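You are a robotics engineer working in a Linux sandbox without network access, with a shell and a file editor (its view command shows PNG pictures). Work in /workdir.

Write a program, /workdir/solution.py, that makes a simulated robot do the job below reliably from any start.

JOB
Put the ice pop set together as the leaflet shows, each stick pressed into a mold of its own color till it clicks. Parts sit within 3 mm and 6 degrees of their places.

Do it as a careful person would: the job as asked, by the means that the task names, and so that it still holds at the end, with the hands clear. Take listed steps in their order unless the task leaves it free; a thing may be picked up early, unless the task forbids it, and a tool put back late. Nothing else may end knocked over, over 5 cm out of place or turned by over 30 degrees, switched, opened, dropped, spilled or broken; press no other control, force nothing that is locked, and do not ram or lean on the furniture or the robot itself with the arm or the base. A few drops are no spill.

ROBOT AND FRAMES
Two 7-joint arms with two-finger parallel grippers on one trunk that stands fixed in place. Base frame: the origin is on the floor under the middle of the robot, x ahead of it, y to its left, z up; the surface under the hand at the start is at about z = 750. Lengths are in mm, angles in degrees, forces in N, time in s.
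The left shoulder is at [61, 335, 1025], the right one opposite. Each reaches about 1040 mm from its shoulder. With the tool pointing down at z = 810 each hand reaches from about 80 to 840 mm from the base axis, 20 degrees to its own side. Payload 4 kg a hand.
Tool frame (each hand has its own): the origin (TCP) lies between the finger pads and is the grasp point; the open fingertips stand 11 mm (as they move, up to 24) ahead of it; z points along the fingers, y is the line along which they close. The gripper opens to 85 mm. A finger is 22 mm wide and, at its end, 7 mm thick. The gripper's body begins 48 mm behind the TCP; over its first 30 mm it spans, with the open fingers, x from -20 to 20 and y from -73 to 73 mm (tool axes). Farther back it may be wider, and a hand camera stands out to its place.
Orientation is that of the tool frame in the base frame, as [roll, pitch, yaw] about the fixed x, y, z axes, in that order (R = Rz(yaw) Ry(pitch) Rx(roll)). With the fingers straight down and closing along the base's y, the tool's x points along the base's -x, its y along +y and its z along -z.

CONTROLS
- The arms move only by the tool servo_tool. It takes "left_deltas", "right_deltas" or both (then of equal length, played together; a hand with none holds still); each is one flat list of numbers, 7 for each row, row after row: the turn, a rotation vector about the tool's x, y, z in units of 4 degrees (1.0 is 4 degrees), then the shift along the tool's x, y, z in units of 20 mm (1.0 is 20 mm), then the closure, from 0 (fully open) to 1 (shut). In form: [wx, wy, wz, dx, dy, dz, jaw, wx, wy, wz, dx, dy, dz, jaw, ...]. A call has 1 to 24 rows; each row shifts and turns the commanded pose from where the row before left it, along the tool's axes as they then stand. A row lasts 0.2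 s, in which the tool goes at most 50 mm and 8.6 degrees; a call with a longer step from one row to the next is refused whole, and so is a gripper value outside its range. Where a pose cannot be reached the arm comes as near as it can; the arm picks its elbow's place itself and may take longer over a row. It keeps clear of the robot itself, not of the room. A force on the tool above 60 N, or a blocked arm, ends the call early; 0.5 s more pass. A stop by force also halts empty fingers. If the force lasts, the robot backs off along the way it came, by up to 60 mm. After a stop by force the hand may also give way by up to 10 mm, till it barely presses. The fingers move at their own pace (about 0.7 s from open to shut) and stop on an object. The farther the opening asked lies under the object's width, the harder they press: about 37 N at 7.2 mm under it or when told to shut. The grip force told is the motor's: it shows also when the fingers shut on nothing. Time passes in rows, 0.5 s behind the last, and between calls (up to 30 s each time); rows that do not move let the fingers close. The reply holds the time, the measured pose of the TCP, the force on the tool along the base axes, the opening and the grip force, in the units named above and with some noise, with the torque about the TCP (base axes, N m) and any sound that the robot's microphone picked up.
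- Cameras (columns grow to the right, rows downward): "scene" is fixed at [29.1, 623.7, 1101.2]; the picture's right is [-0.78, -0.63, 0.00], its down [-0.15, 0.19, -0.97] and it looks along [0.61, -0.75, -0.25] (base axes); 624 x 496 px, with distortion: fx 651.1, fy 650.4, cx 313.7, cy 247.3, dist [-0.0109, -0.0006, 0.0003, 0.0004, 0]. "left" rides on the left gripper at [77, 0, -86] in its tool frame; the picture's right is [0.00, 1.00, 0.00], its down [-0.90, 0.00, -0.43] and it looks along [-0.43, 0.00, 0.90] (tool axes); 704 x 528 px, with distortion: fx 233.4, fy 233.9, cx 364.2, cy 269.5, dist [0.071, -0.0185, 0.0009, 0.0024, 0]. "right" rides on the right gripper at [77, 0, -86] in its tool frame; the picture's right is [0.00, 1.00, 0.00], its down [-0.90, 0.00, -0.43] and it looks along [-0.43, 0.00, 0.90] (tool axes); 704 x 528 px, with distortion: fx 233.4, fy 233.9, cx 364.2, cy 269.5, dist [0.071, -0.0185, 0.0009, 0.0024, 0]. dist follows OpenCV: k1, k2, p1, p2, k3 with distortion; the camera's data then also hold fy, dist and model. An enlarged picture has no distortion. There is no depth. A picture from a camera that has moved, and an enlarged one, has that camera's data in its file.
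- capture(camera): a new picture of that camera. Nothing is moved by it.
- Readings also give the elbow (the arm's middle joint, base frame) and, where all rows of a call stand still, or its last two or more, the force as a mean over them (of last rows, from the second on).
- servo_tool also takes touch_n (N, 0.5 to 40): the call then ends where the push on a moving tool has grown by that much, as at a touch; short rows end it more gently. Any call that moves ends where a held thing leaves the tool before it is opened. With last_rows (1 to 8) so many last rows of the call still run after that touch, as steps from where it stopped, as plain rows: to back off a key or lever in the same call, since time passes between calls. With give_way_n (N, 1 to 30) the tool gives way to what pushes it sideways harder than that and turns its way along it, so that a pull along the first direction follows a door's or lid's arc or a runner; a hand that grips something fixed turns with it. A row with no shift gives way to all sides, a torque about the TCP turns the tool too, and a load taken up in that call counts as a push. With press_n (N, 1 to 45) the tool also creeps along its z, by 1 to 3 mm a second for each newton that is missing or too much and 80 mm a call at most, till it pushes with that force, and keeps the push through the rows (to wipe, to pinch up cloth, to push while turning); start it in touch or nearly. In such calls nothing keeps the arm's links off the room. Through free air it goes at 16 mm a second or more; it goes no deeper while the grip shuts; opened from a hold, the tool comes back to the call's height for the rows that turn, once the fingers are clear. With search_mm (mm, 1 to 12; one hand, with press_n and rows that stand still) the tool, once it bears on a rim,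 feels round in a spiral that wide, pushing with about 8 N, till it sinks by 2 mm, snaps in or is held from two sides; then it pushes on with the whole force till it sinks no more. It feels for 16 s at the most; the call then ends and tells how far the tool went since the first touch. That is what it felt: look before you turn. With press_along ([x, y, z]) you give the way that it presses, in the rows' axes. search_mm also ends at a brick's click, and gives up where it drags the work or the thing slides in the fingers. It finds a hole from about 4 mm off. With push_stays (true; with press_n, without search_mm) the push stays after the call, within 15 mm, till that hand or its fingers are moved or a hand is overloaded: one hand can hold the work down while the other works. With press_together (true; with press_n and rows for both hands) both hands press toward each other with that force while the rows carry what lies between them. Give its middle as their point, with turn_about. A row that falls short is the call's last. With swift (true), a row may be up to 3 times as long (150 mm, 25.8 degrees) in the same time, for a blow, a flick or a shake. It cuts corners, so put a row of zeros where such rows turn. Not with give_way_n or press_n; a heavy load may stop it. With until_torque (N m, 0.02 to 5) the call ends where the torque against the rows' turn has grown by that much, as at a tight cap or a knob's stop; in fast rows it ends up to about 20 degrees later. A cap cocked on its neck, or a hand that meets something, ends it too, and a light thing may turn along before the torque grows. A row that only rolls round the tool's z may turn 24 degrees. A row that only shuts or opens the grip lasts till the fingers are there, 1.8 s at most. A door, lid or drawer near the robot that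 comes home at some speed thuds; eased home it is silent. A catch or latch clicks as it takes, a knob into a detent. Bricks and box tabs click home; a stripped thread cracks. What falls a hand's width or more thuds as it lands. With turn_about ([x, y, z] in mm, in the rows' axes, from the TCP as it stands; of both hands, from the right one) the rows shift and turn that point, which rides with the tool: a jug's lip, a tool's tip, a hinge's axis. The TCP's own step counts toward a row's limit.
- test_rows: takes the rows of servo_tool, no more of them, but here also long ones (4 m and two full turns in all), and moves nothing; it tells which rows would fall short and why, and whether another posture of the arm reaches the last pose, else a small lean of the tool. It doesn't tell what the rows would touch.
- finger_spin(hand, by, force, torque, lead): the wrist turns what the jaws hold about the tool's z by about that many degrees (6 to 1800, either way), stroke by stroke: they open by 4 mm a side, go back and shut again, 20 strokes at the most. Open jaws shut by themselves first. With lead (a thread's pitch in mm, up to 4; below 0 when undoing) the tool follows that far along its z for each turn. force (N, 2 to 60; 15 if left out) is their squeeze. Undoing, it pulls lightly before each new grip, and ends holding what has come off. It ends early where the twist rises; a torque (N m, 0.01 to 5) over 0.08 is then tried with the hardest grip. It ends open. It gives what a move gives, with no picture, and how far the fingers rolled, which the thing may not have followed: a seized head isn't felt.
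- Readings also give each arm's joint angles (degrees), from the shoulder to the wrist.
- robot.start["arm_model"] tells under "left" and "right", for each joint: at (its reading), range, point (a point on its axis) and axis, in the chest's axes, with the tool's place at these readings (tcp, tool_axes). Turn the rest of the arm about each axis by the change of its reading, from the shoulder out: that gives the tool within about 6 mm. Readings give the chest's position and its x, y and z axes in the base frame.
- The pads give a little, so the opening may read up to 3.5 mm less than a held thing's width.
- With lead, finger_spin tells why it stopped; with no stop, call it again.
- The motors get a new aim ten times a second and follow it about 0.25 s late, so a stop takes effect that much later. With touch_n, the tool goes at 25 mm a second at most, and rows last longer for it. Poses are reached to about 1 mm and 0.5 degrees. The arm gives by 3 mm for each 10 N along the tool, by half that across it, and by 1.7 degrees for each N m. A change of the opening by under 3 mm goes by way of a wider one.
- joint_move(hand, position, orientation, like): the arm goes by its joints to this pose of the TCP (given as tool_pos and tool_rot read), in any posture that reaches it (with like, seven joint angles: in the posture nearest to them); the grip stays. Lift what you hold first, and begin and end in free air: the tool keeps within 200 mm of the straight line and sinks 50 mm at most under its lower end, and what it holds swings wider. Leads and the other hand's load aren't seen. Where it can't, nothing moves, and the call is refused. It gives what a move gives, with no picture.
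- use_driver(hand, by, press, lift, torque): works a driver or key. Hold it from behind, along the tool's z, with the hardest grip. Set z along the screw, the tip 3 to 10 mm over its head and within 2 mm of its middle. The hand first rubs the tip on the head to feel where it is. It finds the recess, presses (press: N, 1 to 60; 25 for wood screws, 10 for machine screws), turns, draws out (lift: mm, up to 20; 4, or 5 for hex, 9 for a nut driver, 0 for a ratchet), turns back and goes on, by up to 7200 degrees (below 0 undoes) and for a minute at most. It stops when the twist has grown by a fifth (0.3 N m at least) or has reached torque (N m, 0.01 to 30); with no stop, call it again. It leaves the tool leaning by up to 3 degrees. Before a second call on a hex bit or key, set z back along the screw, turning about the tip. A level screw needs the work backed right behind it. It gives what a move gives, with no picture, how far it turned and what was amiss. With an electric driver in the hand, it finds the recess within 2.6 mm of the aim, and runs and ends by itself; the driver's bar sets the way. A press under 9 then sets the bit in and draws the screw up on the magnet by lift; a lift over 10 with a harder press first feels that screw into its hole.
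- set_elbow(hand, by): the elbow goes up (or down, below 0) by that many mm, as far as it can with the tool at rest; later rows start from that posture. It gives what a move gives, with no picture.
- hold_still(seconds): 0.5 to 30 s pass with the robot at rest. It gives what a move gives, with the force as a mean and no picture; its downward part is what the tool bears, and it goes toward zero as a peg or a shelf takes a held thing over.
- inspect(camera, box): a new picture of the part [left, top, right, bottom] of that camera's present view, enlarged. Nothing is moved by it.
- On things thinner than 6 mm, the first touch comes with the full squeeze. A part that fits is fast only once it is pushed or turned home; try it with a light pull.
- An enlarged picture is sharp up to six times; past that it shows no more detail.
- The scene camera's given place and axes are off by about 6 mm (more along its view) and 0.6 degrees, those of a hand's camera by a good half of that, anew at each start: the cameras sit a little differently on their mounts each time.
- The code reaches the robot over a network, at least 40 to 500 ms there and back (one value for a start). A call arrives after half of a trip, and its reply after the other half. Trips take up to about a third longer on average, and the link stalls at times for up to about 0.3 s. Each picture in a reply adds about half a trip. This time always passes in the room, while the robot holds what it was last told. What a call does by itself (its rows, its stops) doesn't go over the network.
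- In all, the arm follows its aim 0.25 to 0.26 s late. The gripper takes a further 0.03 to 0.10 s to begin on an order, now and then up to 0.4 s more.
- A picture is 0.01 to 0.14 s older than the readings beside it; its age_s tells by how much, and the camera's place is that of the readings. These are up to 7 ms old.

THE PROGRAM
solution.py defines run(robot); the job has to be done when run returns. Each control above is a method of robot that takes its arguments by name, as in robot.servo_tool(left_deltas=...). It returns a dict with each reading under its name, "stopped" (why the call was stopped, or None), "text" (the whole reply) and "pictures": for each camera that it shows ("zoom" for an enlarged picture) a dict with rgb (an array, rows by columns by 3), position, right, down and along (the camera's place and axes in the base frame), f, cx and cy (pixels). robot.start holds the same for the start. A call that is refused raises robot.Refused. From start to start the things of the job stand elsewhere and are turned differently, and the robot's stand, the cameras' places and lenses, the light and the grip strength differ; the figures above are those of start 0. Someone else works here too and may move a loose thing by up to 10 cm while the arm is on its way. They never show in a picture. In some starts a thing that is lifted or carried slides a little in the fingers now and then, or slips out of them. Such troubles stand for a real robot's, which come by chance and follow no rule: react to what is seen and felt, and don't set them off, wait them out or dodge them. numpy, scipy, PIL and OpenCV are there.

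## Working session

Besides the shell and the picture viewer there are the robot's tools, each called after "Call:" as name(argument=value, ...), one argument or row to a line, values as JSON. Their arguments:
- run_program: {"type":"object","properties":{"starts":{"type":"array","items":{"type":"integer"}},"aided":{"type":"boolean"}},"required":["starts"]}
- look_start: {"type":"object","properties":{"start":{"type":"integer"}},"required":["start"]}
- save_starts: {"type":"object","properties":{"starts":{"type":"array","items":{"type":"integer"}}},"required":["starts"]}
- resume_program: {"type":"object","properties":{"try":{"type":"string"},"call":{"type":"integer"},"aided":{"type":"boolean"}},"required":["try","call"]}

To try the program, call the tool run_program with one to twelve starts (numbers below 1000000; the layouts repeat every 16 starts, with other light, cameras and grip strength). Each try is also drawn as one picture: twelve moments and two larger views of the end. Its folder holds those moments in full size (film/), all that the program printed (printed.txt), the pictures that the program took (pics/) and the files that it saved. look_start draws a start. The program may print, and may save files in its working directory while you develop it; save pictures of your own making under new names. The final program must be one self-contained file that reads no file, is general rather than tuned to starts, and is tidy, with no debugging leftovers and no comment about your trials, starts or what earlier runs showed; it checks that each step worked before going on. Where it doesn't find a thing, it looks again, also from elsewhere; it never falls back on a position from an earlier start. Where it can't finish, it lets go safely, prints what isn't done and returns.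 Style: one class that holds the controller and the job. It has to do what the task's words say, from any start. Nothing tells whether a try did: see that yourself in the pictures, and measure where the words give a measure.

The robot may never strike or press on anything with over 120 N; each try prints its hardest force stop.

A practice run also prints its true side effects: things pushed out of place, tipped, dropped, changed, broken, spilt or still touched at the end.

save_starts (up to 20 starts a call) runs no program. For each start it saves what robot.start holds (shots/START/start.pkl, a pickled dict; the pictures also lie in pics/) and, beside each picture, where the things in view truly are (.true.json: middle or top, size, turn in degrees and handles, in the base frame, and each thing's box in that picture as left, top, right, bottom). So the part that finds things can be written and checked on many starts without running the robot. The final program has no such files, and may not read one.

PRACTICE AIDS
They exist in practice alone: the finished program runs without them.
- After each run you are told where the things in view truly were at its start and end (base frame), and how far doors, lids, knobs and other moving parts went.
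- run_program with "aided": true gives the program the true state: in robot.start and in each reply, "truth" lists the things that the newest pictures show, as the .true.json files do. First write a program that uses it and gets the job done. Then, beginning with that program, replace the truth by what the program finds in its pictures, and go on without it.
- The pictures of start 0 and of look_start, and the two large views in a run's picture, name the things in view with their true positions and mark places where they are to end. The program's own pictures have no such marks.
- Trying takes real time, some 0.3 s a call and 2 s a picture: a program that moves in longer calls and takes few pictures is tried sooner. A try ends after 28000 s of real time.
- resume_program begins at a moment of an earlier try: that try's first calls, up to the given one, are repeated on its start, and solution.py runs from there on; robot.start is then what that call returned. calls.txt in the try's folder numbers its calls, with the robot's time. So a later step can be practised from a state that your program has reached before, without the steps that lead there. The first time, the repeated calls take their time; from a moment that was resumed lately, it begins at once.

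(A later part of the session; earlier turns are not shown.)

View /workdir/v/m.png

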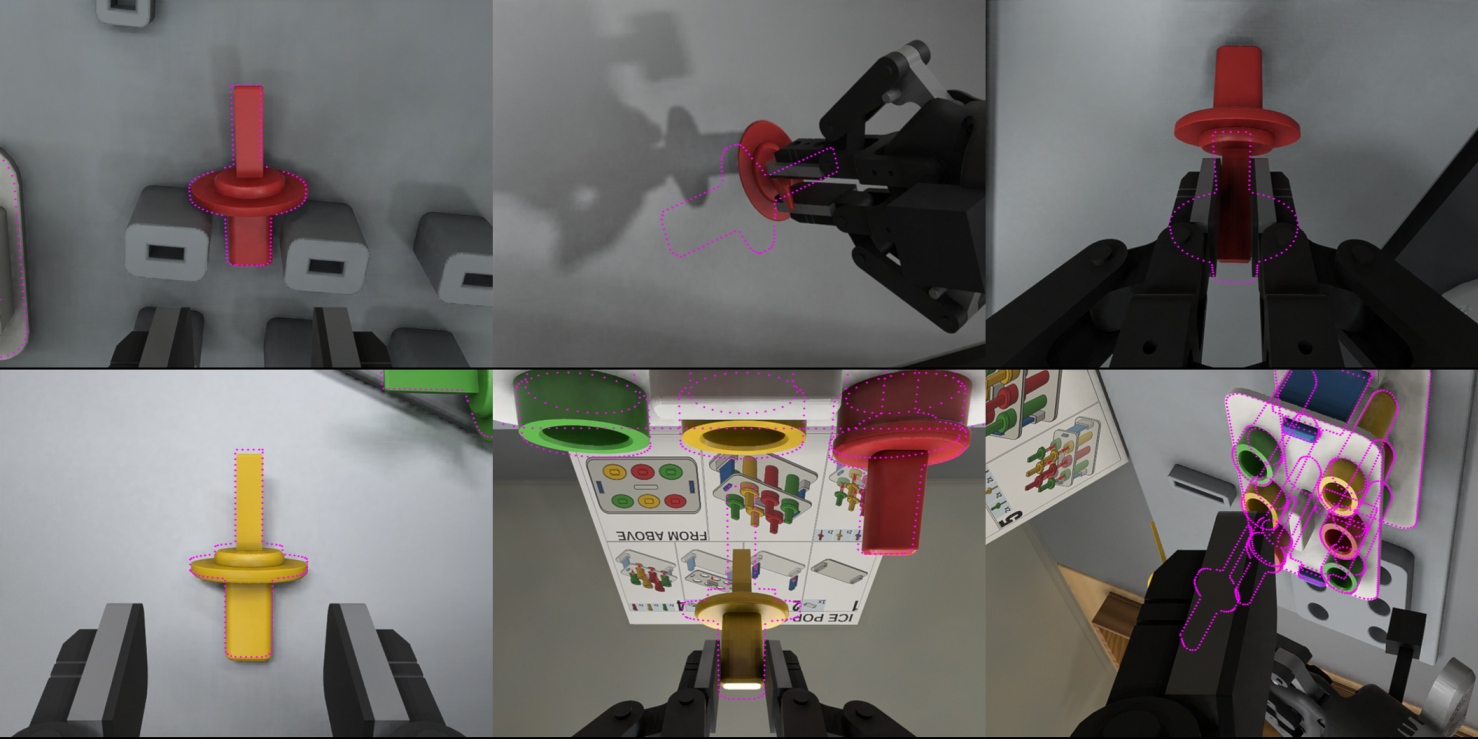

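```bash
cd /workdir; ls; wc -l src/*.py; cat src/a_geometry.py
```

```text
__pycache__
b.py
build.sh
chk.py
dev.py
dev2.py
fitdims.py
g0.py
gr.py
lg.sh
lib0.py
lib1.py
mont.py
pics
rect.py
runs
shots
sm.py
solution.py
src
src_v1
start0
sub.py
t1.py
t10.py
t2.py
t3.py
t4.py
t5.py
t6.py
t7.py
t8.py
t9.py
v
  295 src/a_geometry.py
  382 src/b_vision.py
  705 src/c_job.py
  118 src/core0.py
   44 src/z_dev.py
 1544 total
"""Puts the ice pop set together in the leaflet's order: legs, rack plate, molds, sticks.

Poses are 4x4 matrices in millimetres. A part's own frame lies in its middle, with z up as
it stands in the finished set and x along its wider side.
"""
import re
from functools import lru_cache, reduce
from itertools import product
from types import SimpleNamespace as Record

import cv2
import numpy as np
from numpy.linalg import inv, norm
from scipy import ndimage
from scipy.spatial import KDTree
from scipy.spatial.transform import Rotation


# ---------------------------------------------------------------------------- geometry

def pose(position=(0, 0, 0), rotation=np.eye(3)):
    position, rotation = np.asarray(position, float), np.asarray(rotation)
    frame = np.zeros(np.broadcast_shapes(position.shape[:-1], rotation.shape[:-2]) + (4, 4))
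    frame[..., :3, :3], frame[..., :3, 3], frame[..., 3, 3] = rotation, position, 1
    return frame


def turn(axes, degrees):
    return Rotation.from_euler(axes, degrees, degrees=True).as_matrix()


def motion(vector):
    """The pose made of a rotation vector in degrees and a shift."""
    return pose(vector[..., 3:], Rotation.from_rotvec(vector[..., :3], degrees=True).as_matrix())


def difference(start, end):
    """The turn and shift from one pose to another, in the axes of the first."""
    step = inv(start) @ end
    return np.r_[Rotation.from_matrix(step[:3, :3]).as_rotvec(degrees=True), step[:3, 3]]


def raised(frame, height):
    return pose(np.multiply.outer(height, (0, 0, 1))) @ frame


def apply(frame, points):
    return points @ np.swapaxes(frame[..., :3, :3], -1, -2) + frame[..., None, :3, 3]


def unit(vectors):
    return vectors / (norm(vectors, axis=-1, keepdims=True) + 1e-12)


def solid(*sections, corner=None, at=(0, 0)):
    """A convex body as a stack of rings, from sections (z, half length, half width).

    The rings are ellipses, or rectangles if a corner radius is given.
    """
    count = 11 if corner is None or corner > 5 else 4 if corner else 1
    angle = np.concatenate([np.linspace(0, np.pi / 2, count) + k * np.pi / 2 for k in range(4)])
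    circle = np.stack([np.cos(angle), np.sin(angle)], 1)
    quadrant = np.repeat([(1, 1), (-1, 1), (-1, -1), (1, -1)], count, axis=0)
    rings = []
    for z, *half in sections:
        radius = np.array(half if corner is None else [min(corner, *half)] * 2)
        flat = at + quadrant * (half - radius) + radius * circle
        rings.append(np.c_[flat, np.full(len(flat), z)])
    return np.array(rings)


def prism(half, z, corner=0, at=(0, 0)):
    return solid((z[0], *half), (z[1], *half), corner=corner, at=at)


def box(x, y, z):
    return prism((np.ptp(x) / 2, np.ptp(y) / 2), z, at=(np.mean(x), np.mean(y)))


def along_loop(loop, step):
    """Evenly spaced points round a closed line, with the number of the edge each lies on."""
    sides = np.roll(loop, -1, 0) - loop
    ends = np.r_[0, np.cumsum(norm(sides, axis=1))]
    way = np.arange(step / 2, ends[-1], step)
    edge = np.searchsorted(ends, way) - 1
    return loop[edge] + unit(sides[edge]) * (way - ends[edge])[:, None], edge


def thinned(points, step):
    return points[np.unique(np.round(points / step), axis=0, return_index=True)[1]]


def skin(solids, step):
    """Points all over some solids, about a step apart."""
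    points = []
    for body in solids:
        rings = [0 * body[0] + body[0].mean(0), *body, 0 * body[0] + body[-1].mean(0)]
        points += list(body)
        for low, high in zip(rings, rings[1:]):
            for loop in np.linspace(low, high, int(norm(high - low, axis=1).max() / step) + 2):
                points.append(along_loop(loop, step)[0])
    return thinned(np.vstack(points), .7 * step)


# -------------------------------------------------------------------- the set's shapes

HOLES = list(product((-64, 0, 64), (32, -32)))
SOCKETS = [(-108, 0), (108, 0)]
SOLIDS = {
    'foot': [prism((124.4, 61.9), (-13, -7.7), 20)]
    + [prism((10.5, 31.5), (-7, 13), at=at) for at in SOCKETS],
    'plate': [prism((121.9, 56.9), (-14, -8), 18), prism((28, 5), (-8, 14))],
    'leg': [prism((25, 4), (-42, 28)), solid((28, 12, 4), (40, 12, 4), (42, 10, 2), corner=0)],
    'mold': [solid((-43, 15.4, 8.5), (-41, 17.4, 10.5), (27, 21, 12.6)),
             prism((25.4, 15.4), (27, 43), None)],
    'stick': [prism((6.1, 1.4), (-48, -4)), prism((15.5, 9.3), (-4, 2), None),
              solid((2, 27, 16), (7, 27, 16), (8, 26, 15)),
              solid((8, 11, 5.5), (46, 11, 5.5), (48, 9, 3.5), corner=4)],
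}
# The white parts are told by the rims of their upper faces; rims of openings run backwards.
RIMS = {
    'foot': [SOLIDS['foot'][0][1]]
    + [solid((12.2, 4.3, 25.4), corner=0, at=at)[0, ::-1] for at in SOCKETS],
    'plate': [SOLIDS['plate'][0][1]]
    + [solid((-8.8, 21.8, 13.1), at=at)[0, ::-1] for at in HOLES]
    + [solid((-8.8, 4.5, 12.5), corner=0, at=at)[0, ::-1] for at in SOCKETS],
}
# The board and what is fixed to it, seen from where the foot lies: x to the right, y away.
BOARD = box((-415, 415), (-95, 245), (-25, -13))
FIXTURES = [prism((101.5, 63), (-13, 9), 12, (-271, 0))]
FIXTURES += [prism((18, 12.5), (-13, 33), 4, at) for at in product((200, 270, 340), (-35, 35))]
FIXTURES += [prism((11, 31), (-13, 1), at=(x, 155)) for x in (-175, 175)]
LEAFLET = pose((0, 248, -25), turn('x', 65))
PAGE = apply(LEAFLET, box((-205, 205), (0, 295), (-3, 3)))
HUES = {'red': (0, .7), 'yellow': (45, .72), 'green': (110, .52), 'blue': (210, .58)}


@lru_cache(None)
def surface(kind, step):
    return skin(SOLIDS[kind], step)


# ------------------------------------------------------------------------ hand and arm

SIDES = {'left': 1, 'right': -1}
MOUNT = pose((77, 0, -86), turn('zy', (90, -25.5)))
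FINGER = [box((-11, 11), (0, 7), (-37.5, 0)), box((-8, 8), (7, 13.5), (-36, -6.5)),
          box((-17, 17), (0, 20), (-44, -36)), box((-20, 20), (-32, 32), (-52, -44))]
PALM = solid((-101, 30, 40), (-87, 30, 66), (-55, 24, 66), (-30, 20, 52), corner=0)
WRIST = [prism((38, 38), (-145, -101), None), prism((46, 46), (-330, -145), None),
         box((-56, -30), (-18, 18), (-120, -82)), box((30, 101), (-16, 16), (-117, -81)),
         box((35, 75), (-46, 46), (-175, -143))]
FINGER_POINTS, HAND_POINTS = skin(FINGER, 4.5), skin([PALM] + WRIST, 16)
SWIVELS = np.arange(-80, 81, 10)


def fingertip(opening):
    """How far the fingertips stand ahead of the TCP."""
    return np.sqrt(57.5 ** 2 - (opening / 2 - 5.7) ** 2) - 33


def opened(points, opening):
    """Points of one finger, measured from the tip of its face, on both fingers of an open hand."""
    shift = np.stack([0 * opening, opening / 2, fingertip(opening)], -1)[..., None, :]
    return np.concatenate([points + shift, (points + shift) * (1, -1, 1)], -2)


def hand_solids(tool, opening):
    fingers = [half for body in FINGER for half in np.split(opened(body, opening), 2, axis=1)]
    return [apply(tool, body) for body in fingers + [PALM] + WRIST]


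def twists(axes):
    """The angle about each axis of a chain, from the axis before it to the axis after it."""
    a, b, c = axes[..., :-2, :], axes[..., 1:-1, :], axes[..., 2:, :]
    return np.degrees(np.arctan2((np.cross(a, c) * b).sum(-1),
                                 (a * c).sum(-1) - (a * b).sum(-1) * (c * b).sum(-1)))


def read_arm(model, chest):
    points, axes = apply(chest, np.array(model['point'])), unit(model['axis'] @ chest[:3, :3].T)
    tool = chest @ pose(model['tcp'], np.transpose(model['tool_axes']))
    links = (np.diff([*points[1::2], tool[:3, 3]], axis=0) * axes[2::2]).sum(1)
    return Record(points=points, axes=axes, tool=tool, links=links, at=np.array(model['at']),
                  limits=np.transpose(model['range']), shoulder=np.r_[points[0, :2], points[1, 2]],
                  bend=np.sign(np.cross(axes[2], axes[4]) @ axes[3]),
                  zero=model['at'] - twists(np.vstack([(1, 0, 0), axes, tool[:3, 1]])))


def forward(arm, angles):
    """The tool's poses and the joints' places for rows of joint angles."""
    frame, joints = np.tile(np.eye(4), (len(angles), 1, 1)), []
    for point, axis, angle in zip(arm.points, arm.axes, (angles - arm.at).T):
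        joints.append(apply(frame, point[None])[:, 0])
        spin = Rotation.from_rotvec(np.outer(angle, axis), degrees=True).as_matrix()
        frame = frame @ pose(point, spin) @ pose(-point)
    return frame @ arm.tool, np.stack(joints, 1)


def postures(arm, tools):
    """The joint angles that reach each tool pose, and how strained each such posture is."""
    upper, fore, hand = abs(arm.links)
    pointing = tools[:, None, :3, 2]
    wrist = tools[:, None, :3, 3] - hand * pointing
    span, out = norm(wrist - arm.shoulder, axis=-1, keepdims=True), unit(wrist - arm.shoulder)
    across = unit(np.cross((0, 0, 1), out))
    lean = np.arccos(np.clip((upper ** 2 + span ** 2 - fore ** 2) / (2 * upper * span), -1, 1))
    swivel = np.radians(SWIVELS)[:, None]
    elbow = arm.shoulder + upper * (np.cos(lean) * out + np.sin(lean) * (
        np.cos(swivel) * np.cross(out, across) + np.sin(swivel) * across))
    third, fifth, seventh = (np.sign(link) * unit(way) for link, way in zip(
        arm.links, (elbow - arm.shoulder, wrist - elbow, pointing)))
    angles = np.concatenate([twists(np.stack(np.broadcast_arrays(
        (1., 0, 0), arm.axes[0], second * unit(np.cross(arm.axes[0], third)), third,
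        arm.bend * unit(np.cross(third, fifth)), fifth, sixth * unit(np.cross(fifth, seventh)),
        seventh, tools[:, None, :3, 1]), -2)) for second, sixth in product((1, -1), (1, -1))], 1)
    angles = (angles + arm.zero + 180) % 360 - 180
    margin = np.minimum(angles - arm.limits[0], arm.limits[1] - angles)
    strain = ((np.maximum(28 - margin, 0) / 12) ** 2).sum(-1) + np.tile(SWIVELS / 50, 4) ** 2
    strain += (np.maximum(25 - abs(angles[..., 5]), 0) / 15) ** 2
    strain += ((angles[..., :5:2] / 130) ** 2).sum(-1)
    possible = (margin.min(-1) > 7) & (span[..., 0] < upper + fore - 8) & (wrist[..., 0] > 170)
    return angles, np.where(possible, strain, np.inf)


# ------------------------------------------------------------------ free room and grasps

# Where fingers can bear on each part: the part's axis along which they close, the middle and
# the half sizes of the strip they touch, the width, a price, and whether it serves for fitting.
GRIPS = {
    'leg': [('y', (0, 0, 26), (11, 14), 8, 0, True), ('x', (0, 0, 12), (4, 15), 50, 1, True),
            ('x', (0, 0, 34), (4, 6), 24, 1, True), ('x', (0, 0, -24), (4, 16), 50, 3, False),
            ('y', (14, 0, -7), (10, 32), 8, 3, False), ('y', (-14, 0, -7), (10, 32), 8, 3, False),
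            ('z', (20, 0, -7), (4, 5), 70, 2, False), ('z', (-20, 0, -7), (4, 5), 70, 2, False)],
    'plate': [('y', (0, 0, 4), (14, 9), 10, 0, True), ('x', (0, 0, 4), (5, 9), 56, 1, True)],
    'mold': [('y', (0, 0, 35), (1.5, 8), 30.6, 0, True), ('x', (0, 0, 35), (1, 8), 50.8, .7, True),
             ('x', (0, 0, -15), (1, 18), 37.6, 3, False), ('y', (0, 0, -15), (1, 18), 22.6, 3, False)],
    'stick': [('x', (0, 0, 28), (1.5, 17), 22, 0, True), ('y', (0, 0, 28), (7, 17), 11, 0, True),
              ('x', (0, 0, -26), (1.4, 18), 12.2, 2, False),
              ('z', (0, 13, 5), (2, 9), 6, 2, False), ('z', (0, -13, 5), (2, 9), 6, 2, False)],
}
CLOSING = {'x': turn('z', 90), 'y': np.eye(3), 'z': np.roll(np.eye(3), 1, 0)}
CROWDING = {7: .3, 4: .7, 2: 2, 1: np.inf}


@lru_cache(None)
def grasps(kind):
    """All ways to hold a part: the tool's pose in the part's frame, width, cost and use."""
    rows = []
    for axis, middle, half, width, price, fitting in GRIPS[kind]:
        contact, tip = pose(middle, CLOSING[axis]), fingertip(width)
        strip = np.array(list(product((-1, 0, 1), [0], np.linspace(-1, 1, 15)))) * (half[0], 0, half[1])
        body = apply(inv(contact), surface(kind, 3))
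        body = body[(abs(body) < 70).all(1)]
        for angle, along, past in product(range(-180, 180, 15), (-5, 0, 5), (-2, 1, 4, 8, 13)):
            tool = pose((0, 0, along), turn('y', angle + 180)) @ pose((0, 0, past - tip))
            x, y, z = abs(apply(inv(tool), body) * (1, 1, 0)).T
            z = tip - apply(inv(tool), body)[:, 2]
            pinched = (x < 12.5) & (z > -1.5) & (y > width / 2 + 1) & (y < width / 2 + 14)
            pad = apply(inv(tool), strip)[:, ::2] - (0, tip)
            pad = pad[(abs(pad[:, 0]) < 10) & (pad[:, 1] < -1) & (pad[:, 1] > -35)]
            if pinched.any() or ((x < 22) & (z > 35)).any() or len(pad) < 6:
                continue
            cost = (price + max(22 - norm(np.ptp(pad, axis=0)), 0) / 8
                    + max(9 + pad[:, 1].min(), 0) / 4 + abs(pad[:, 0].mean()) / 10)
            for grasp in contact @ tool @ pose(rotation=turn('z', (0, 180))):
                x, _, z = apply(inv(grasp), SOLIDS[kind][0][0]).mean(0) - MOUNT[:3, 3]
                rows.append((grasp, width, cost + 2 * (kind != 'plate' and -x > .56 * z), fitting))
    return [np.array(column) for column in zip(*rows)]


def terrain(points, middle, reach, cell, margins, floor):
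    """Maps of the greatest height round a middle, widened by each of the margins."""
    corner, size = middle[:2] - np.array(reach), 2 * reach // cell + 1
    index = np.rint((points[:, :2] - corner) / cell).astype(int)
    inside = ((index >= 0) & (index < size)).all(1)
    heights = np.full((size, size), floor, 'f4')
    np.maximum.at(heights, tuple(index[inside].T), points[inside, 2].astype('f4'))
    return Record(corner=corner, cell=cell, maps={margin: cv2.dilate(heights, cv2.getStructuringElement(
        cv2.MORPH_ELLIPSE, (2 * margin // cell + 1,) * 2)) for margin in margins})


def headroom(land, points):
    """For each margin, how far each set of points stays above the terrain."""
    size = len(next(iter(land.maps.values())))
    index = np.clip(np.rint((points[..., :2] - land.corner) / land.cell), 0, size - 1).astype(int)
    index = index[..., 0] * size + index[..., 1]
    return {margin: (points[..., 2] - heights.take(index)).min(-1)
            for margin, heights in land.maps.items()}


def crowding(land, tools, openings):
    """A cost for how close the fingers come to the terrain, going straight down to each pose."""
    room = headroom(land, apply(tools, opened(FINGER_POINTS, openings)))
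    return sum(np.where(room[margin] < 1.2, CROWDING[margin], 0) for margin in room)
```

```bash
cd /workdir; cat src/b_vision.py
```

```text
# ------------------------------------------------------------------------------- seeing

HAND = 1e4
CELL, PLAN_CORNER, PLAN_CELLS = 3, (190, -660), (236, 434)
# How far a part's three turns and three shifts may be off before a fit.
FREE, SEATED = (10, 10, 10, 5, 5, 5), (1, 1, 3, 2, 2, 2)
LEVEL, NUDGED = (.1, .1, 3, 1.2, 1.2, .1), (.1, .1, .7, .7, .7, .1)
HELD_FLAT, HELD_ROUND = (1, 4, 1, 2, .5, 2), (4, 4, 4, 2, .7, 2)
COLOURED, UNSEEN = 130, 3
LOG=lambda *a:None


def part(kind, colour, frame):
    return Record(kind=kind, colour=colour, pose=frame, seated=False, moved=False)


def bodies(parts):
    return [apply(thing.pose, body) for thing in parts for body in SOLIDS[thing.kind]]


def aimed(eye, target, heading):
    """The tool pose that puts the camera at the eye, with the target clear of the fingers."""
    z = unit(np.subtract(target, eye))
    y = unit(np.cross(z, turn('z', heading)[:, 0]))
    rotation = np.array([np.cross(y, z), y, z]).T @ turn('y', 14)
    return pose(eye - rotation @ MOUNT[:3, 3], rotation)


def colour_maps(rgb):
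    """How clearly each pixel has each of the set's colours, in bytes; for white, its brightness."""
    image = cv2.GaussianBlur(rgb.astype('f4'), (0, 0), .7)
    some = image[::6, ::6].reshape(-1, 3) + 1
    grey = some[np.argsort(np.ptp(some, axis=1) / some.max(1) + (some.max(1) < 50))[:len(some) // 2]]
    image /= np.median(grey / grey.mean(1, keepdims=True), axis=0)
    hue, saturation, value = cv2.split(cv2.cvtColor(image, cv2.COLOR_RGB2HSV))
    saturation *= value / (value + 15)
    maps = {name: 255 * np.minimum(saturation / full, 1)
            * np.clip((28 - abs((hue - middle + 180) % 360 - 180)) / 10, 0, 1)
            for name, (middle, full) in HUES.items()}
    maps['white'] = np.minimum(image.min(2), 255)
    return {name: layer.astype('u1') for name, layer in maps.items()}


def lens(view):
    return np.array([[view.f, 0, view.centre[0]], [0, view.f, view.centre[1]], [0, 0, 1]])


def project(view, points):
    local = (points - view.pose[:3, 3]) @ view.pose[:3, :3]
    depth = np.maximum(local[..., 2:], 1)
    return view.centre + view.f * local[..., :2] / depth, depth[..., 0]


def sample(image, pixels, outside):
    flat = pixels.astype('f4').reshape(-1, pixels.shape[-2], 2)
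    return cv2.remap(image.astype('f4', copy=False), flat, None, cv2.INTER_LINEAR,
                     borderValue=outside).reshape(pixels.shape[:-1])


def cover(view, solids):
    """For each pixel, the top of the highest solid that it may show; the hands top them all."""
    layers = sorted(((body[..., 2].max(), body) for body in solids), key=lambda layer: layer[0])
    image = np.zeros(view.maps['white'].shape, 'f4')
    for top, body in layers + [(HAND, body) for body in view.hands]:
        pixels, depth = project(view, body.reshape(-1, 3))
        if depth.max() > 1:
            hull = cv2.convexHull(np.clip(pixels, -2e4, 2e4).astype('i4'))
            cv2.fillConvexPoly(image, hull, float(top))
            cv2.polylines(image, [hull], True, float(top), 3 + int(2 * view.f / depth.mean()))
    return image


def outline(view, thing):
    """Points on a part's outline in a view, and the ways out of the part there in the picture."""
    if thing.kind in RIMS:
        loops = [apply(thing.pose, rim[::-1]) for rim in RIMS[thing.kind]]
    else:
        loops = [body.reshape(-1, 3) for body in bodies([thing])]
        loops = [loop[cv2.convexHull(project(view, loop)[0].astype('f4'), returnPoints=False)[:, 0]]
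                 for loop in loops]
    corners = [project(view, loop)[0] for loop in loops]
    outward = [unit(np.roll(loop, -1, 0) - loop)[:, ::-1] * (1, -1) for loop in corners]
    points, ways = [], []
    for index, loop in enumerate(loops):
        spots, edge = along_loop(loop, 4 if thing.kind in RIMS else 2.5)
        pixels, depth = project(view, spots)
        shown = np.ones(len(spots), bool)
        for other in range(0 if thing.kind in RIMS else len(loops)):
            if other != index:
                beyond = pixels @ outward[other].T - (outward[other] * corners[other]).sum(1)
                shown &= beyond.max(1) > .6 * view.f / depth
        points.append(spots[shown])
        ways.append(outward[index][edge[shown]])
    return np.vstack(points), np.vstack(ways)


def edges(view, thing, covered, reach):
    """Seeks the picture's edge across each visible point of a part's outline.

    Gives the points, the way in space that moves each across its edge, and how far that edge
    is in mm (nan where none lies within reach). In a far view both are scaled down.
    """
    points, ways = outline(view, thing)
    pixels, depth = project(view, points)
    shown = sample(covered, pixels, HAND) < points[:, 2] + 3
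    points, ways, pixels, depth = points[shown], ways[shown], pixels[shown], depth[shown]
    if not len(points):
        return points, points, depth
    weight = min(330 / np.median(depth), 1)
    span = np.clip(reach / weight * view.f / np.median(depth), 2.5, 80)
    steps = np.arange(-span - 1, span + 1.01, .5)
    line = sample(view.maps[thing.colour], pixels[:, None] + steps[:, None] * ways[:, None], np.nan)
    drop, steps = np.nan_to_num(line[:, :-4] - line[:, 4:]), steps[2:-2]
    crests = drop[:, 1:-1] * (drop[:, 1:-1] >= np.maximum(drop[:, :-2], drop[:, 2:]))
    peak = 1 + (crests * np.exp(-.5 * (steps[1:-1] / span) ** 2)).argmax(1)
    before, top, after = (drop[np.arange(len(peak)), peak + k] for k in (-1, 0, 1))
    offset = steps[peak] + (before - after) / np.minimum(before - 2 * top + after, -1e-3) / 4
    found = (top > (9 if thing.colour == 'white' else 32)) & (top >= np.maximum(before, after))
    across = np.c_[ways, -(ways * (pixels - view.centre)).sum(1) / view.f] @ view.pose[:3, :3].T
    return points, weight * across, weight * np.where(found, offset * depth / view.f, np.nan)


def leverage(frame, points, across):
    """How a small motion in a frame's axes moves points across their edges."""
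    across = across @ frame[:3, :3]
    return np.c_[np.radians(np.cross(apply(inv(frame), points), across)), across]


def robust_step(rows, offsets, scale, spread, drift):
    """The motion that best closes the offsets, with outliers weighed down and a pull to the start."""
    rows, offsets = rows[np.isfinite(offsets)], offsets[np.isfinite(offsets)]
    step, pull = np.zeros(len(spread)), 1 / np.square(spread)
    for _ in range(4):
        weighed = rows.T / (1 + ((offsets - rows @ step) / scale) ** 2) / (3 * scale) ** 2
        step = np.linalg.solve(weighed @ rows + np.diag(pull), weighed @ offsets - pull * drift)
    return step


def refine(thing, sights, spread, axes=np.eye(3), reaches=(7, 5, 4, 3, 2, 1.5, 1, 1)):
    """Fits a part's pose to its outline in some views, each given with its cover.

    The spread is how far each turn and shift, in the given axes, may be off. Gives the share
    of the outline that fits; one that can hardly be seen counts as fitting by half.
    """
    drift = np.zeros(6)
    for reach in reaches:
        points, across, offsets = map(np.concatenate, zip(*(
            edges(view, thing, covered, reach) for view, covered in sights)))
        frame = pose(thing.pose[:3, 3], axes)
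        step = robust_step(leverage(frame, points, across), offsets, reach / 3, spread, drift)
        thing.pose = frame @ motion(step) @ inv(frame) @ thing.pose
        drift += step
    return ((abs(offsets) < 1.5).sum() + 4) / (len(offsets) + 8)


def calibrate(views, things, mounts):
    """Fits the cameras' mounts together with the poses of some level parts."""
    spread = np.r_[np.tile((1, 1, 1, 5, 5, 8), len(mounts)),
                   np.tile((.02, .02, 5, 10, 10, 1), len(things))]
    drift = np.zeros(len(spread))
    for reach in (12, 10, 8, 6, 4, 3, 2, 1.5, 1, 1):
        rows, offsets = [], []
        for view in views:
            covered, mount = cover(view, []), list(mounts).index(view.hand)
            for index, thing in enumerate(things, len(mounts)):
                points, across, offset = edges(view, thing, covered, reach)
                row = np.zeros((len(points), len(spread)))
                row[:, 6 * mount:6 * mount + 6] = -leverage(view.pose, points, across)
                row[:, 6 * index:6 * index + 6] = leverage(thing.pose, points, across)
                rows.append(row)
                offsets.append(offset)
        step = robust_step(np.vstack(rows), np.concatenate(offsets), reach / 4, spread, drift)
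        drift += step
        moves = iter(motion(step.reshape(-1, 6)))
        for hand in mounts:
            mounts[hand] = mounts[hand] @ next(moves)
        for thing in things:
            thing.pose = thing.pose @ next(moves)
        for view in views:
            view.pose = view.tool @ mounts[view.hand]
    return np.mean(abs(np.concatenate(offsets)) < 1)


def plan_view(view, image, height, outside=0):
    """A picture laid out on the plan's grid, as if all that it shows lay at one height."""
    grid = np.transpose([(0, CELL, 0, 0), (CELL, 0, 0, 0), (*PLAN_CORNER, height, 1)])
    warp = lens(view) @ inv(view.pose)[:3] @ grid
    return cv2.warpPerspective(image, warp, PLAN_CELLS[::-1], borderValue=outside,
                               flags=cv2.INTER_LINEAR | cv2.WARP_INVERSE_MAP)


def peaks(values, size, least):
    """The cells that top their surroundings, highest first."""
    cells = np.argwhere((values == ndimage.maximum_filter(values, size)) & (values > least))
    return cells[np.argsort(-values[tuple(cells.T)])]


def bright_patches(kind, sights, height):
    """The likeliest level poses of the foot or the plate with its middle at a height."""
    top, total, count = height + RIMS[kind][0][0, 2], 0, .1
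    for view, covered in sights:
        shown = plan_view(view, covered, top, HAND) < top + 3
        brightness = np.log(view.maps['white'] + np.float32(10))
        total += shown * plan_view(view, brightness - np.median(brightness), top)
        count += shown
    plan = (total / count).astype('f4')
    plan = np.clip(plan - cv2.GaussianBlur(plan, (0, 0), 6), -.15, .15) * (count > 1)
    matches, yaws = [], range(-180, 0, 3)
    for yaw in yaws:
        shape = np.zeros((111, 111), 'f4')
        for index, rim in enumerate(RIMS[kind]):
            corners = (rim @ turn('z', yaw).T)[:, 1::-1] / CELL + 55
            cv2.fillPoly(shape, [(16 * corners).astype('i4')], float(index == 0), shift=4)
        shape -= cv2.GaussianBlur(shape, (0, 0), 6)
        matches.append(cv2.filter2D(plan, -1, shape / abs(shape).sum(), borderType=cv2.BORDER_CONSTANT))
    return [pose((*PLAN_CORNER + CELL * cell, height), turn('z', yaws[np.argmax([match[tuple(cell)] for match in matches])]))
            for cell in peaks(reduce(np.maximum, matches), 21, 0)[:5]]


def find_white(kind, views, heights, solids):
    """The foot or the plate where its outline best fits the views, each taken by itself."""
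    sights, guesses = [(view, cover(view, solids)) for view in views], []
    for height in heights:
        for frame in bright_patches(kind, sights, height):
            fits = [refine(part(kind, 'white', frame), [sight], FREE)
                    for sight in showing(sights, frame[:3, 3])[:4]]
            guesses.append((sum(fits) / max(len(fits), 3), frame))
    LOG('white', kind, [(round(float(f), 2), g[:3, 3]) for f, g in guesses])
    return part(kind, 'white', max(guesses, key=lambda guess: guess[0])[1])


def seeds(views, solids, known, bounds):
    """For each colour, the places within bounds where most views show it, apart from known parts."""
    levels = np.arange(bounds[0][2], bounds[1][2], 2 * CELL)
    ayes = np.zeros((len(levels), *PLAN_CELLS, len(HUES)), 'u1')
    noes = np.zeros_like(ayes)
    for view in views:
        covered = cover(view, solids + bodies(known))
        colours = np.dstack([(view.maps[name] > COLOURED) & (cover(view, bodies(
            thing for thing in known if thing.colour == name)) == 0) for name in HUES]).astype('u1')
        covered[np.max([view.maps[name] for name in HUES], 0) > COLOURED] = HAND
        for index, height in enumerate(levels):
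            ayes[index] += plan_view(view, colours, height)
            noes[index] += (plan_view(view, covered, height, HAND) < height + 3)[..., None]
    places = {}
    for index, colour in enumerate(HUES):
        votes = ayes[..., index].astype('f4')
        votes /= votes + 4 * noes[..., index] + .7 * (ayes.max(-1) > 0) + .8 * (ayes.sum(-1, 'u1') - votes) + 1
        votes = (ndimage.gaussian_filter(votes, (1, 2, 2), mode='constant')
                 - ndimage.uniform_filter(votes, (1, 27, 27)))
        cells = peaks(votes, (5, 7, 7), .12)
        points = np.c_[PLAN_CORNER + CELL * cells[:, 1:], levels[cells[:, 0]]]
        places[colour] = points[((points >= bounds[0]) & (points <= bounds[1])).all(1)]
    return places


@lru_cache(None)
def silhouettes(kind):
    """Points on a part's outline as seen from each polar angle and bearing, ten degrees apart."""
    table = np.ones((19, 10, 4, 36), 'f4')
    for polar, bearing in product(range(19), range(10)):
        camera = pose(rotation=turn('ZY', (10 * bearing, 10 * polar + 180))) @ pose((0, 0, -350))
        points = outline(Record(pose=camera, f=1, centre=0), part(kind, None, pose()))[0]
        table[polar, bearing, :3] = points[np.linspace(0, len(points) - 1, 36).astype(int)].T
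    return table


@lru_cache(None)
def attitudes():
    return turn('ZXZ', [(yaw, tilt, roll) for tilt in range(0, 181, 15) for roll in range(0, 180, 30)
                        for yaw in np.arange(0, 360, 15 / max(np.sin(np.radians(tilt)), .01))])


def misfit_map(view, covered, colour, seed):
    """For each pixel, how badly the outline of a part of that colour near the seed would lie there.

    The first layer holds if nothing hides the outline, the second is the height below which it is hidden.
    """
    mask = (view.maps[colour] > COLOURED).astype('u1')
    size = project(view, seed)[1] / view.f
    inward, outward = (size * cv2.distanceTransform(m, cv2.DIST_L2, 3) for m in (mask, 1 - mask))
    cost = np.minimum(inward, 6) + np.minimum(outward, 10)
    screened = np.max([view.maps[name] for name in HUES], 0) > COLOURED
    hidden = np.where(mask | (outward < UNSEEN), 0, np.where(screened, HAND, covered))
    return np.dstack([np.where(covered < HAND, cost, UNSEEN), hidden]).astype('f4')


def misfit(kind, frames, maps):
    """How badly a part's outline fits the views' misfit maps, for each of many poses."""
    total = 0
    for view, layers in maps:
        eye = unit(((view.pose[:3, 3] - frames[:, None, :3, 3]) @ frames[:, :3, :3])[:, 0])
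        angles = np.degrees([np.arccos(eye[:, 2]), np.arctan2(abs(eye[:, 1]), abs(eye[:, 0]))])
        camera = (np.vstack([lens(view) @ inv(view.pose)[:3], (0, 0, 1, 0)]) @ frames).astype('f4')
        camera[..., :2] *= np.where(eye[:, None, :2] < 0, -1, 1)
        points = camera @ silhouettes(kind)[tuple(np.rint(angles / 10).astype(int))]
        x, y, depth, height = points.swapaxes(0, 1)
        cost, hidden = cv2.split(cv2.remap(layers, x / depth, y / depth, cv2.INTER_NEAREST,
                                           borderValue=(UNSEEN, 0)))
        total += np.where(height < hidden, UNSEEN, cost).mean(1)
    return total / len(maps)


def likeliest_pose(kind, maps, seed):
    """The least misfit of a part round a seed point, and the pose that has it."""
    random = np.random.default_rng(0)
    trials = pose(seed, attitudes())[:, None] @ pose([(0, 0, z) for z in range(-30, 31, 10)])
    for size, keep in zip(np.geomspace(1, .15, 12), (60, 45, 30, 24, 20, 16, 12, 10, 8, 6, 4, 2)):
        costs = misfit(kind, trials.reshape(-1, 4, 4), maps).reshape(trials.shape[:2])
        order = np.argsort(costs.min(1))[:keep]
        frames = trials[order, costs.argmin(1)[order]]
        steps = random.normal(size=(40, 6)) * (7, 7, 16, 4, 4, 4) * size
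        trials = frames[:, None] @ motion(np.vstack([np.zeros(6), steps]))
    return costs.min(), frames[0]


def showing(sights, point):
    """Those of the views with their covers that have a point in the picture."""
    near = sorted(sights, key=lambda sight: norm(sight[0].pose[:3, 3] - point))
    return [(view, covered) for view, covered in near
            if sample(covered, project(view, point[None])[0], HAND)[0] < HAND][:6]


def find_coloured(views, solids, known, missing, bounds, least_fit):
    """Finds missing parts, given as (kind, colour), among known solids and parts."""
    sights = [(view, cover(view, solids + bodies(known))) for view in views]
    found, missing = [], list(missing)
    for colour, places in seeds(views, solids, known, bounds).items():
        for seed in places[:10]:
            kinds = sorted({kind for kind, hue in missing if hue == colour})
            near = showing(sights, seed)
            if not kinds or len(near) < 2 or any(
                    norm(apply(thing.pose, surface(thing.kind, 8)) - seed, axis=1).min() < 14
                    for thing in found if thing.colour == colour):
                continue
            maps = [(view, misfit_map(view, covered, colour, seed)) for view, covered in near]
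            guesses = [(*likeliest_pose(kind, maps, seed), kind) for kind in kinds]
            _, frame, kind = min(guesses, key=lambda guess: guess[0])
            thing = part(kind, colour, frame)
            thing.fit = refine(thing, near, FREE)
            LOG(colour, seed, len(near), [(g[2][0], round(float(g[0]), 2)) for g in guesses], round(thing.fit, 2))
            if thing.fit > least_fit and all(norm(thing.pose[:3, 3] - other.pose[:3, 3]) > 14 for other in known + found):
                found.append(thing)
                missing.remove((thing.kind, colour))
    return found


def find_held(thing, sights, tool):
    """Fits a part to where the fingers had it, or to where it has slid between them."""
    spread = HELD_FLAT if thing.kind in ('leg', 'plate') else HELD_ROUND
    grip, expected = tool @ pose((0, 0, 12)), thing.pose
    fit = refine(thing, sights, spread, tool[:3, :3])
    if fit < .8:
        angles, shifts = ((-12, 0, 12), (-10, 0, 10)) if thing.kind in RIMS else (range(-90, 91, 6), range(-24, 25, 4))
        slides = np.array(list(product([0], angles, [0], shifts, [0], shifts)))
        frames = grip @ motion(slides) @ inv(grip) @ expected
        if thing.kind not in RIMS:
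            maps = [(view, misfit_map(view, covered, thing.colour, expected[:3, 3])) for view, covered in sights]
            frames = frames[np.argsort(misfit(thing.kind, frames, maps) + norm(slides, axis=1) / 200)[:6]]
        for frame in frames:
            slid = part(thing.kind, thing.colour, frame)
            better = refine(slid, sights, spread, tool[:3, :3])
            if better > fit + .04:
                fit, thing.pose = better, slid.pose
    return fit


def read_panel(view, page):
    """The colours of the six molds in the leaflet's view from above, or None if it is unclear."""
    grid = np.stack(np.meshgrid(np.arange(0., 240), np.arange(0., 150), 0), -1)[:, :, 0]
    pixels = project(view, apply(page, grid))[0]
    colours = [name for name in HUES if name != 'blue']
    maps = np.array([cv2.blur(sample(view.maps[name], pixels, 0), (13, 7)) for name in colours])
    spots, gaps = (np.array([np.roll(maps, (-round(y * down), -round(x * .535)), (1, 2))
                             for x, y in HOLES]) for down in (.5, 0))
    match = spots.max(1).min(0) - gaps.max((0, 1))
    row, column = np.unravel_index(match.argmax(), match.shape)
    layout = [colours[index] for index in spots[:, :, row, column].argmax(1)]
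    LOG('leaflet', row, column, match.max(), layout)
    return layout if match.max() > 70 and sorted(layout) == sorted(2 * colours) else None
```

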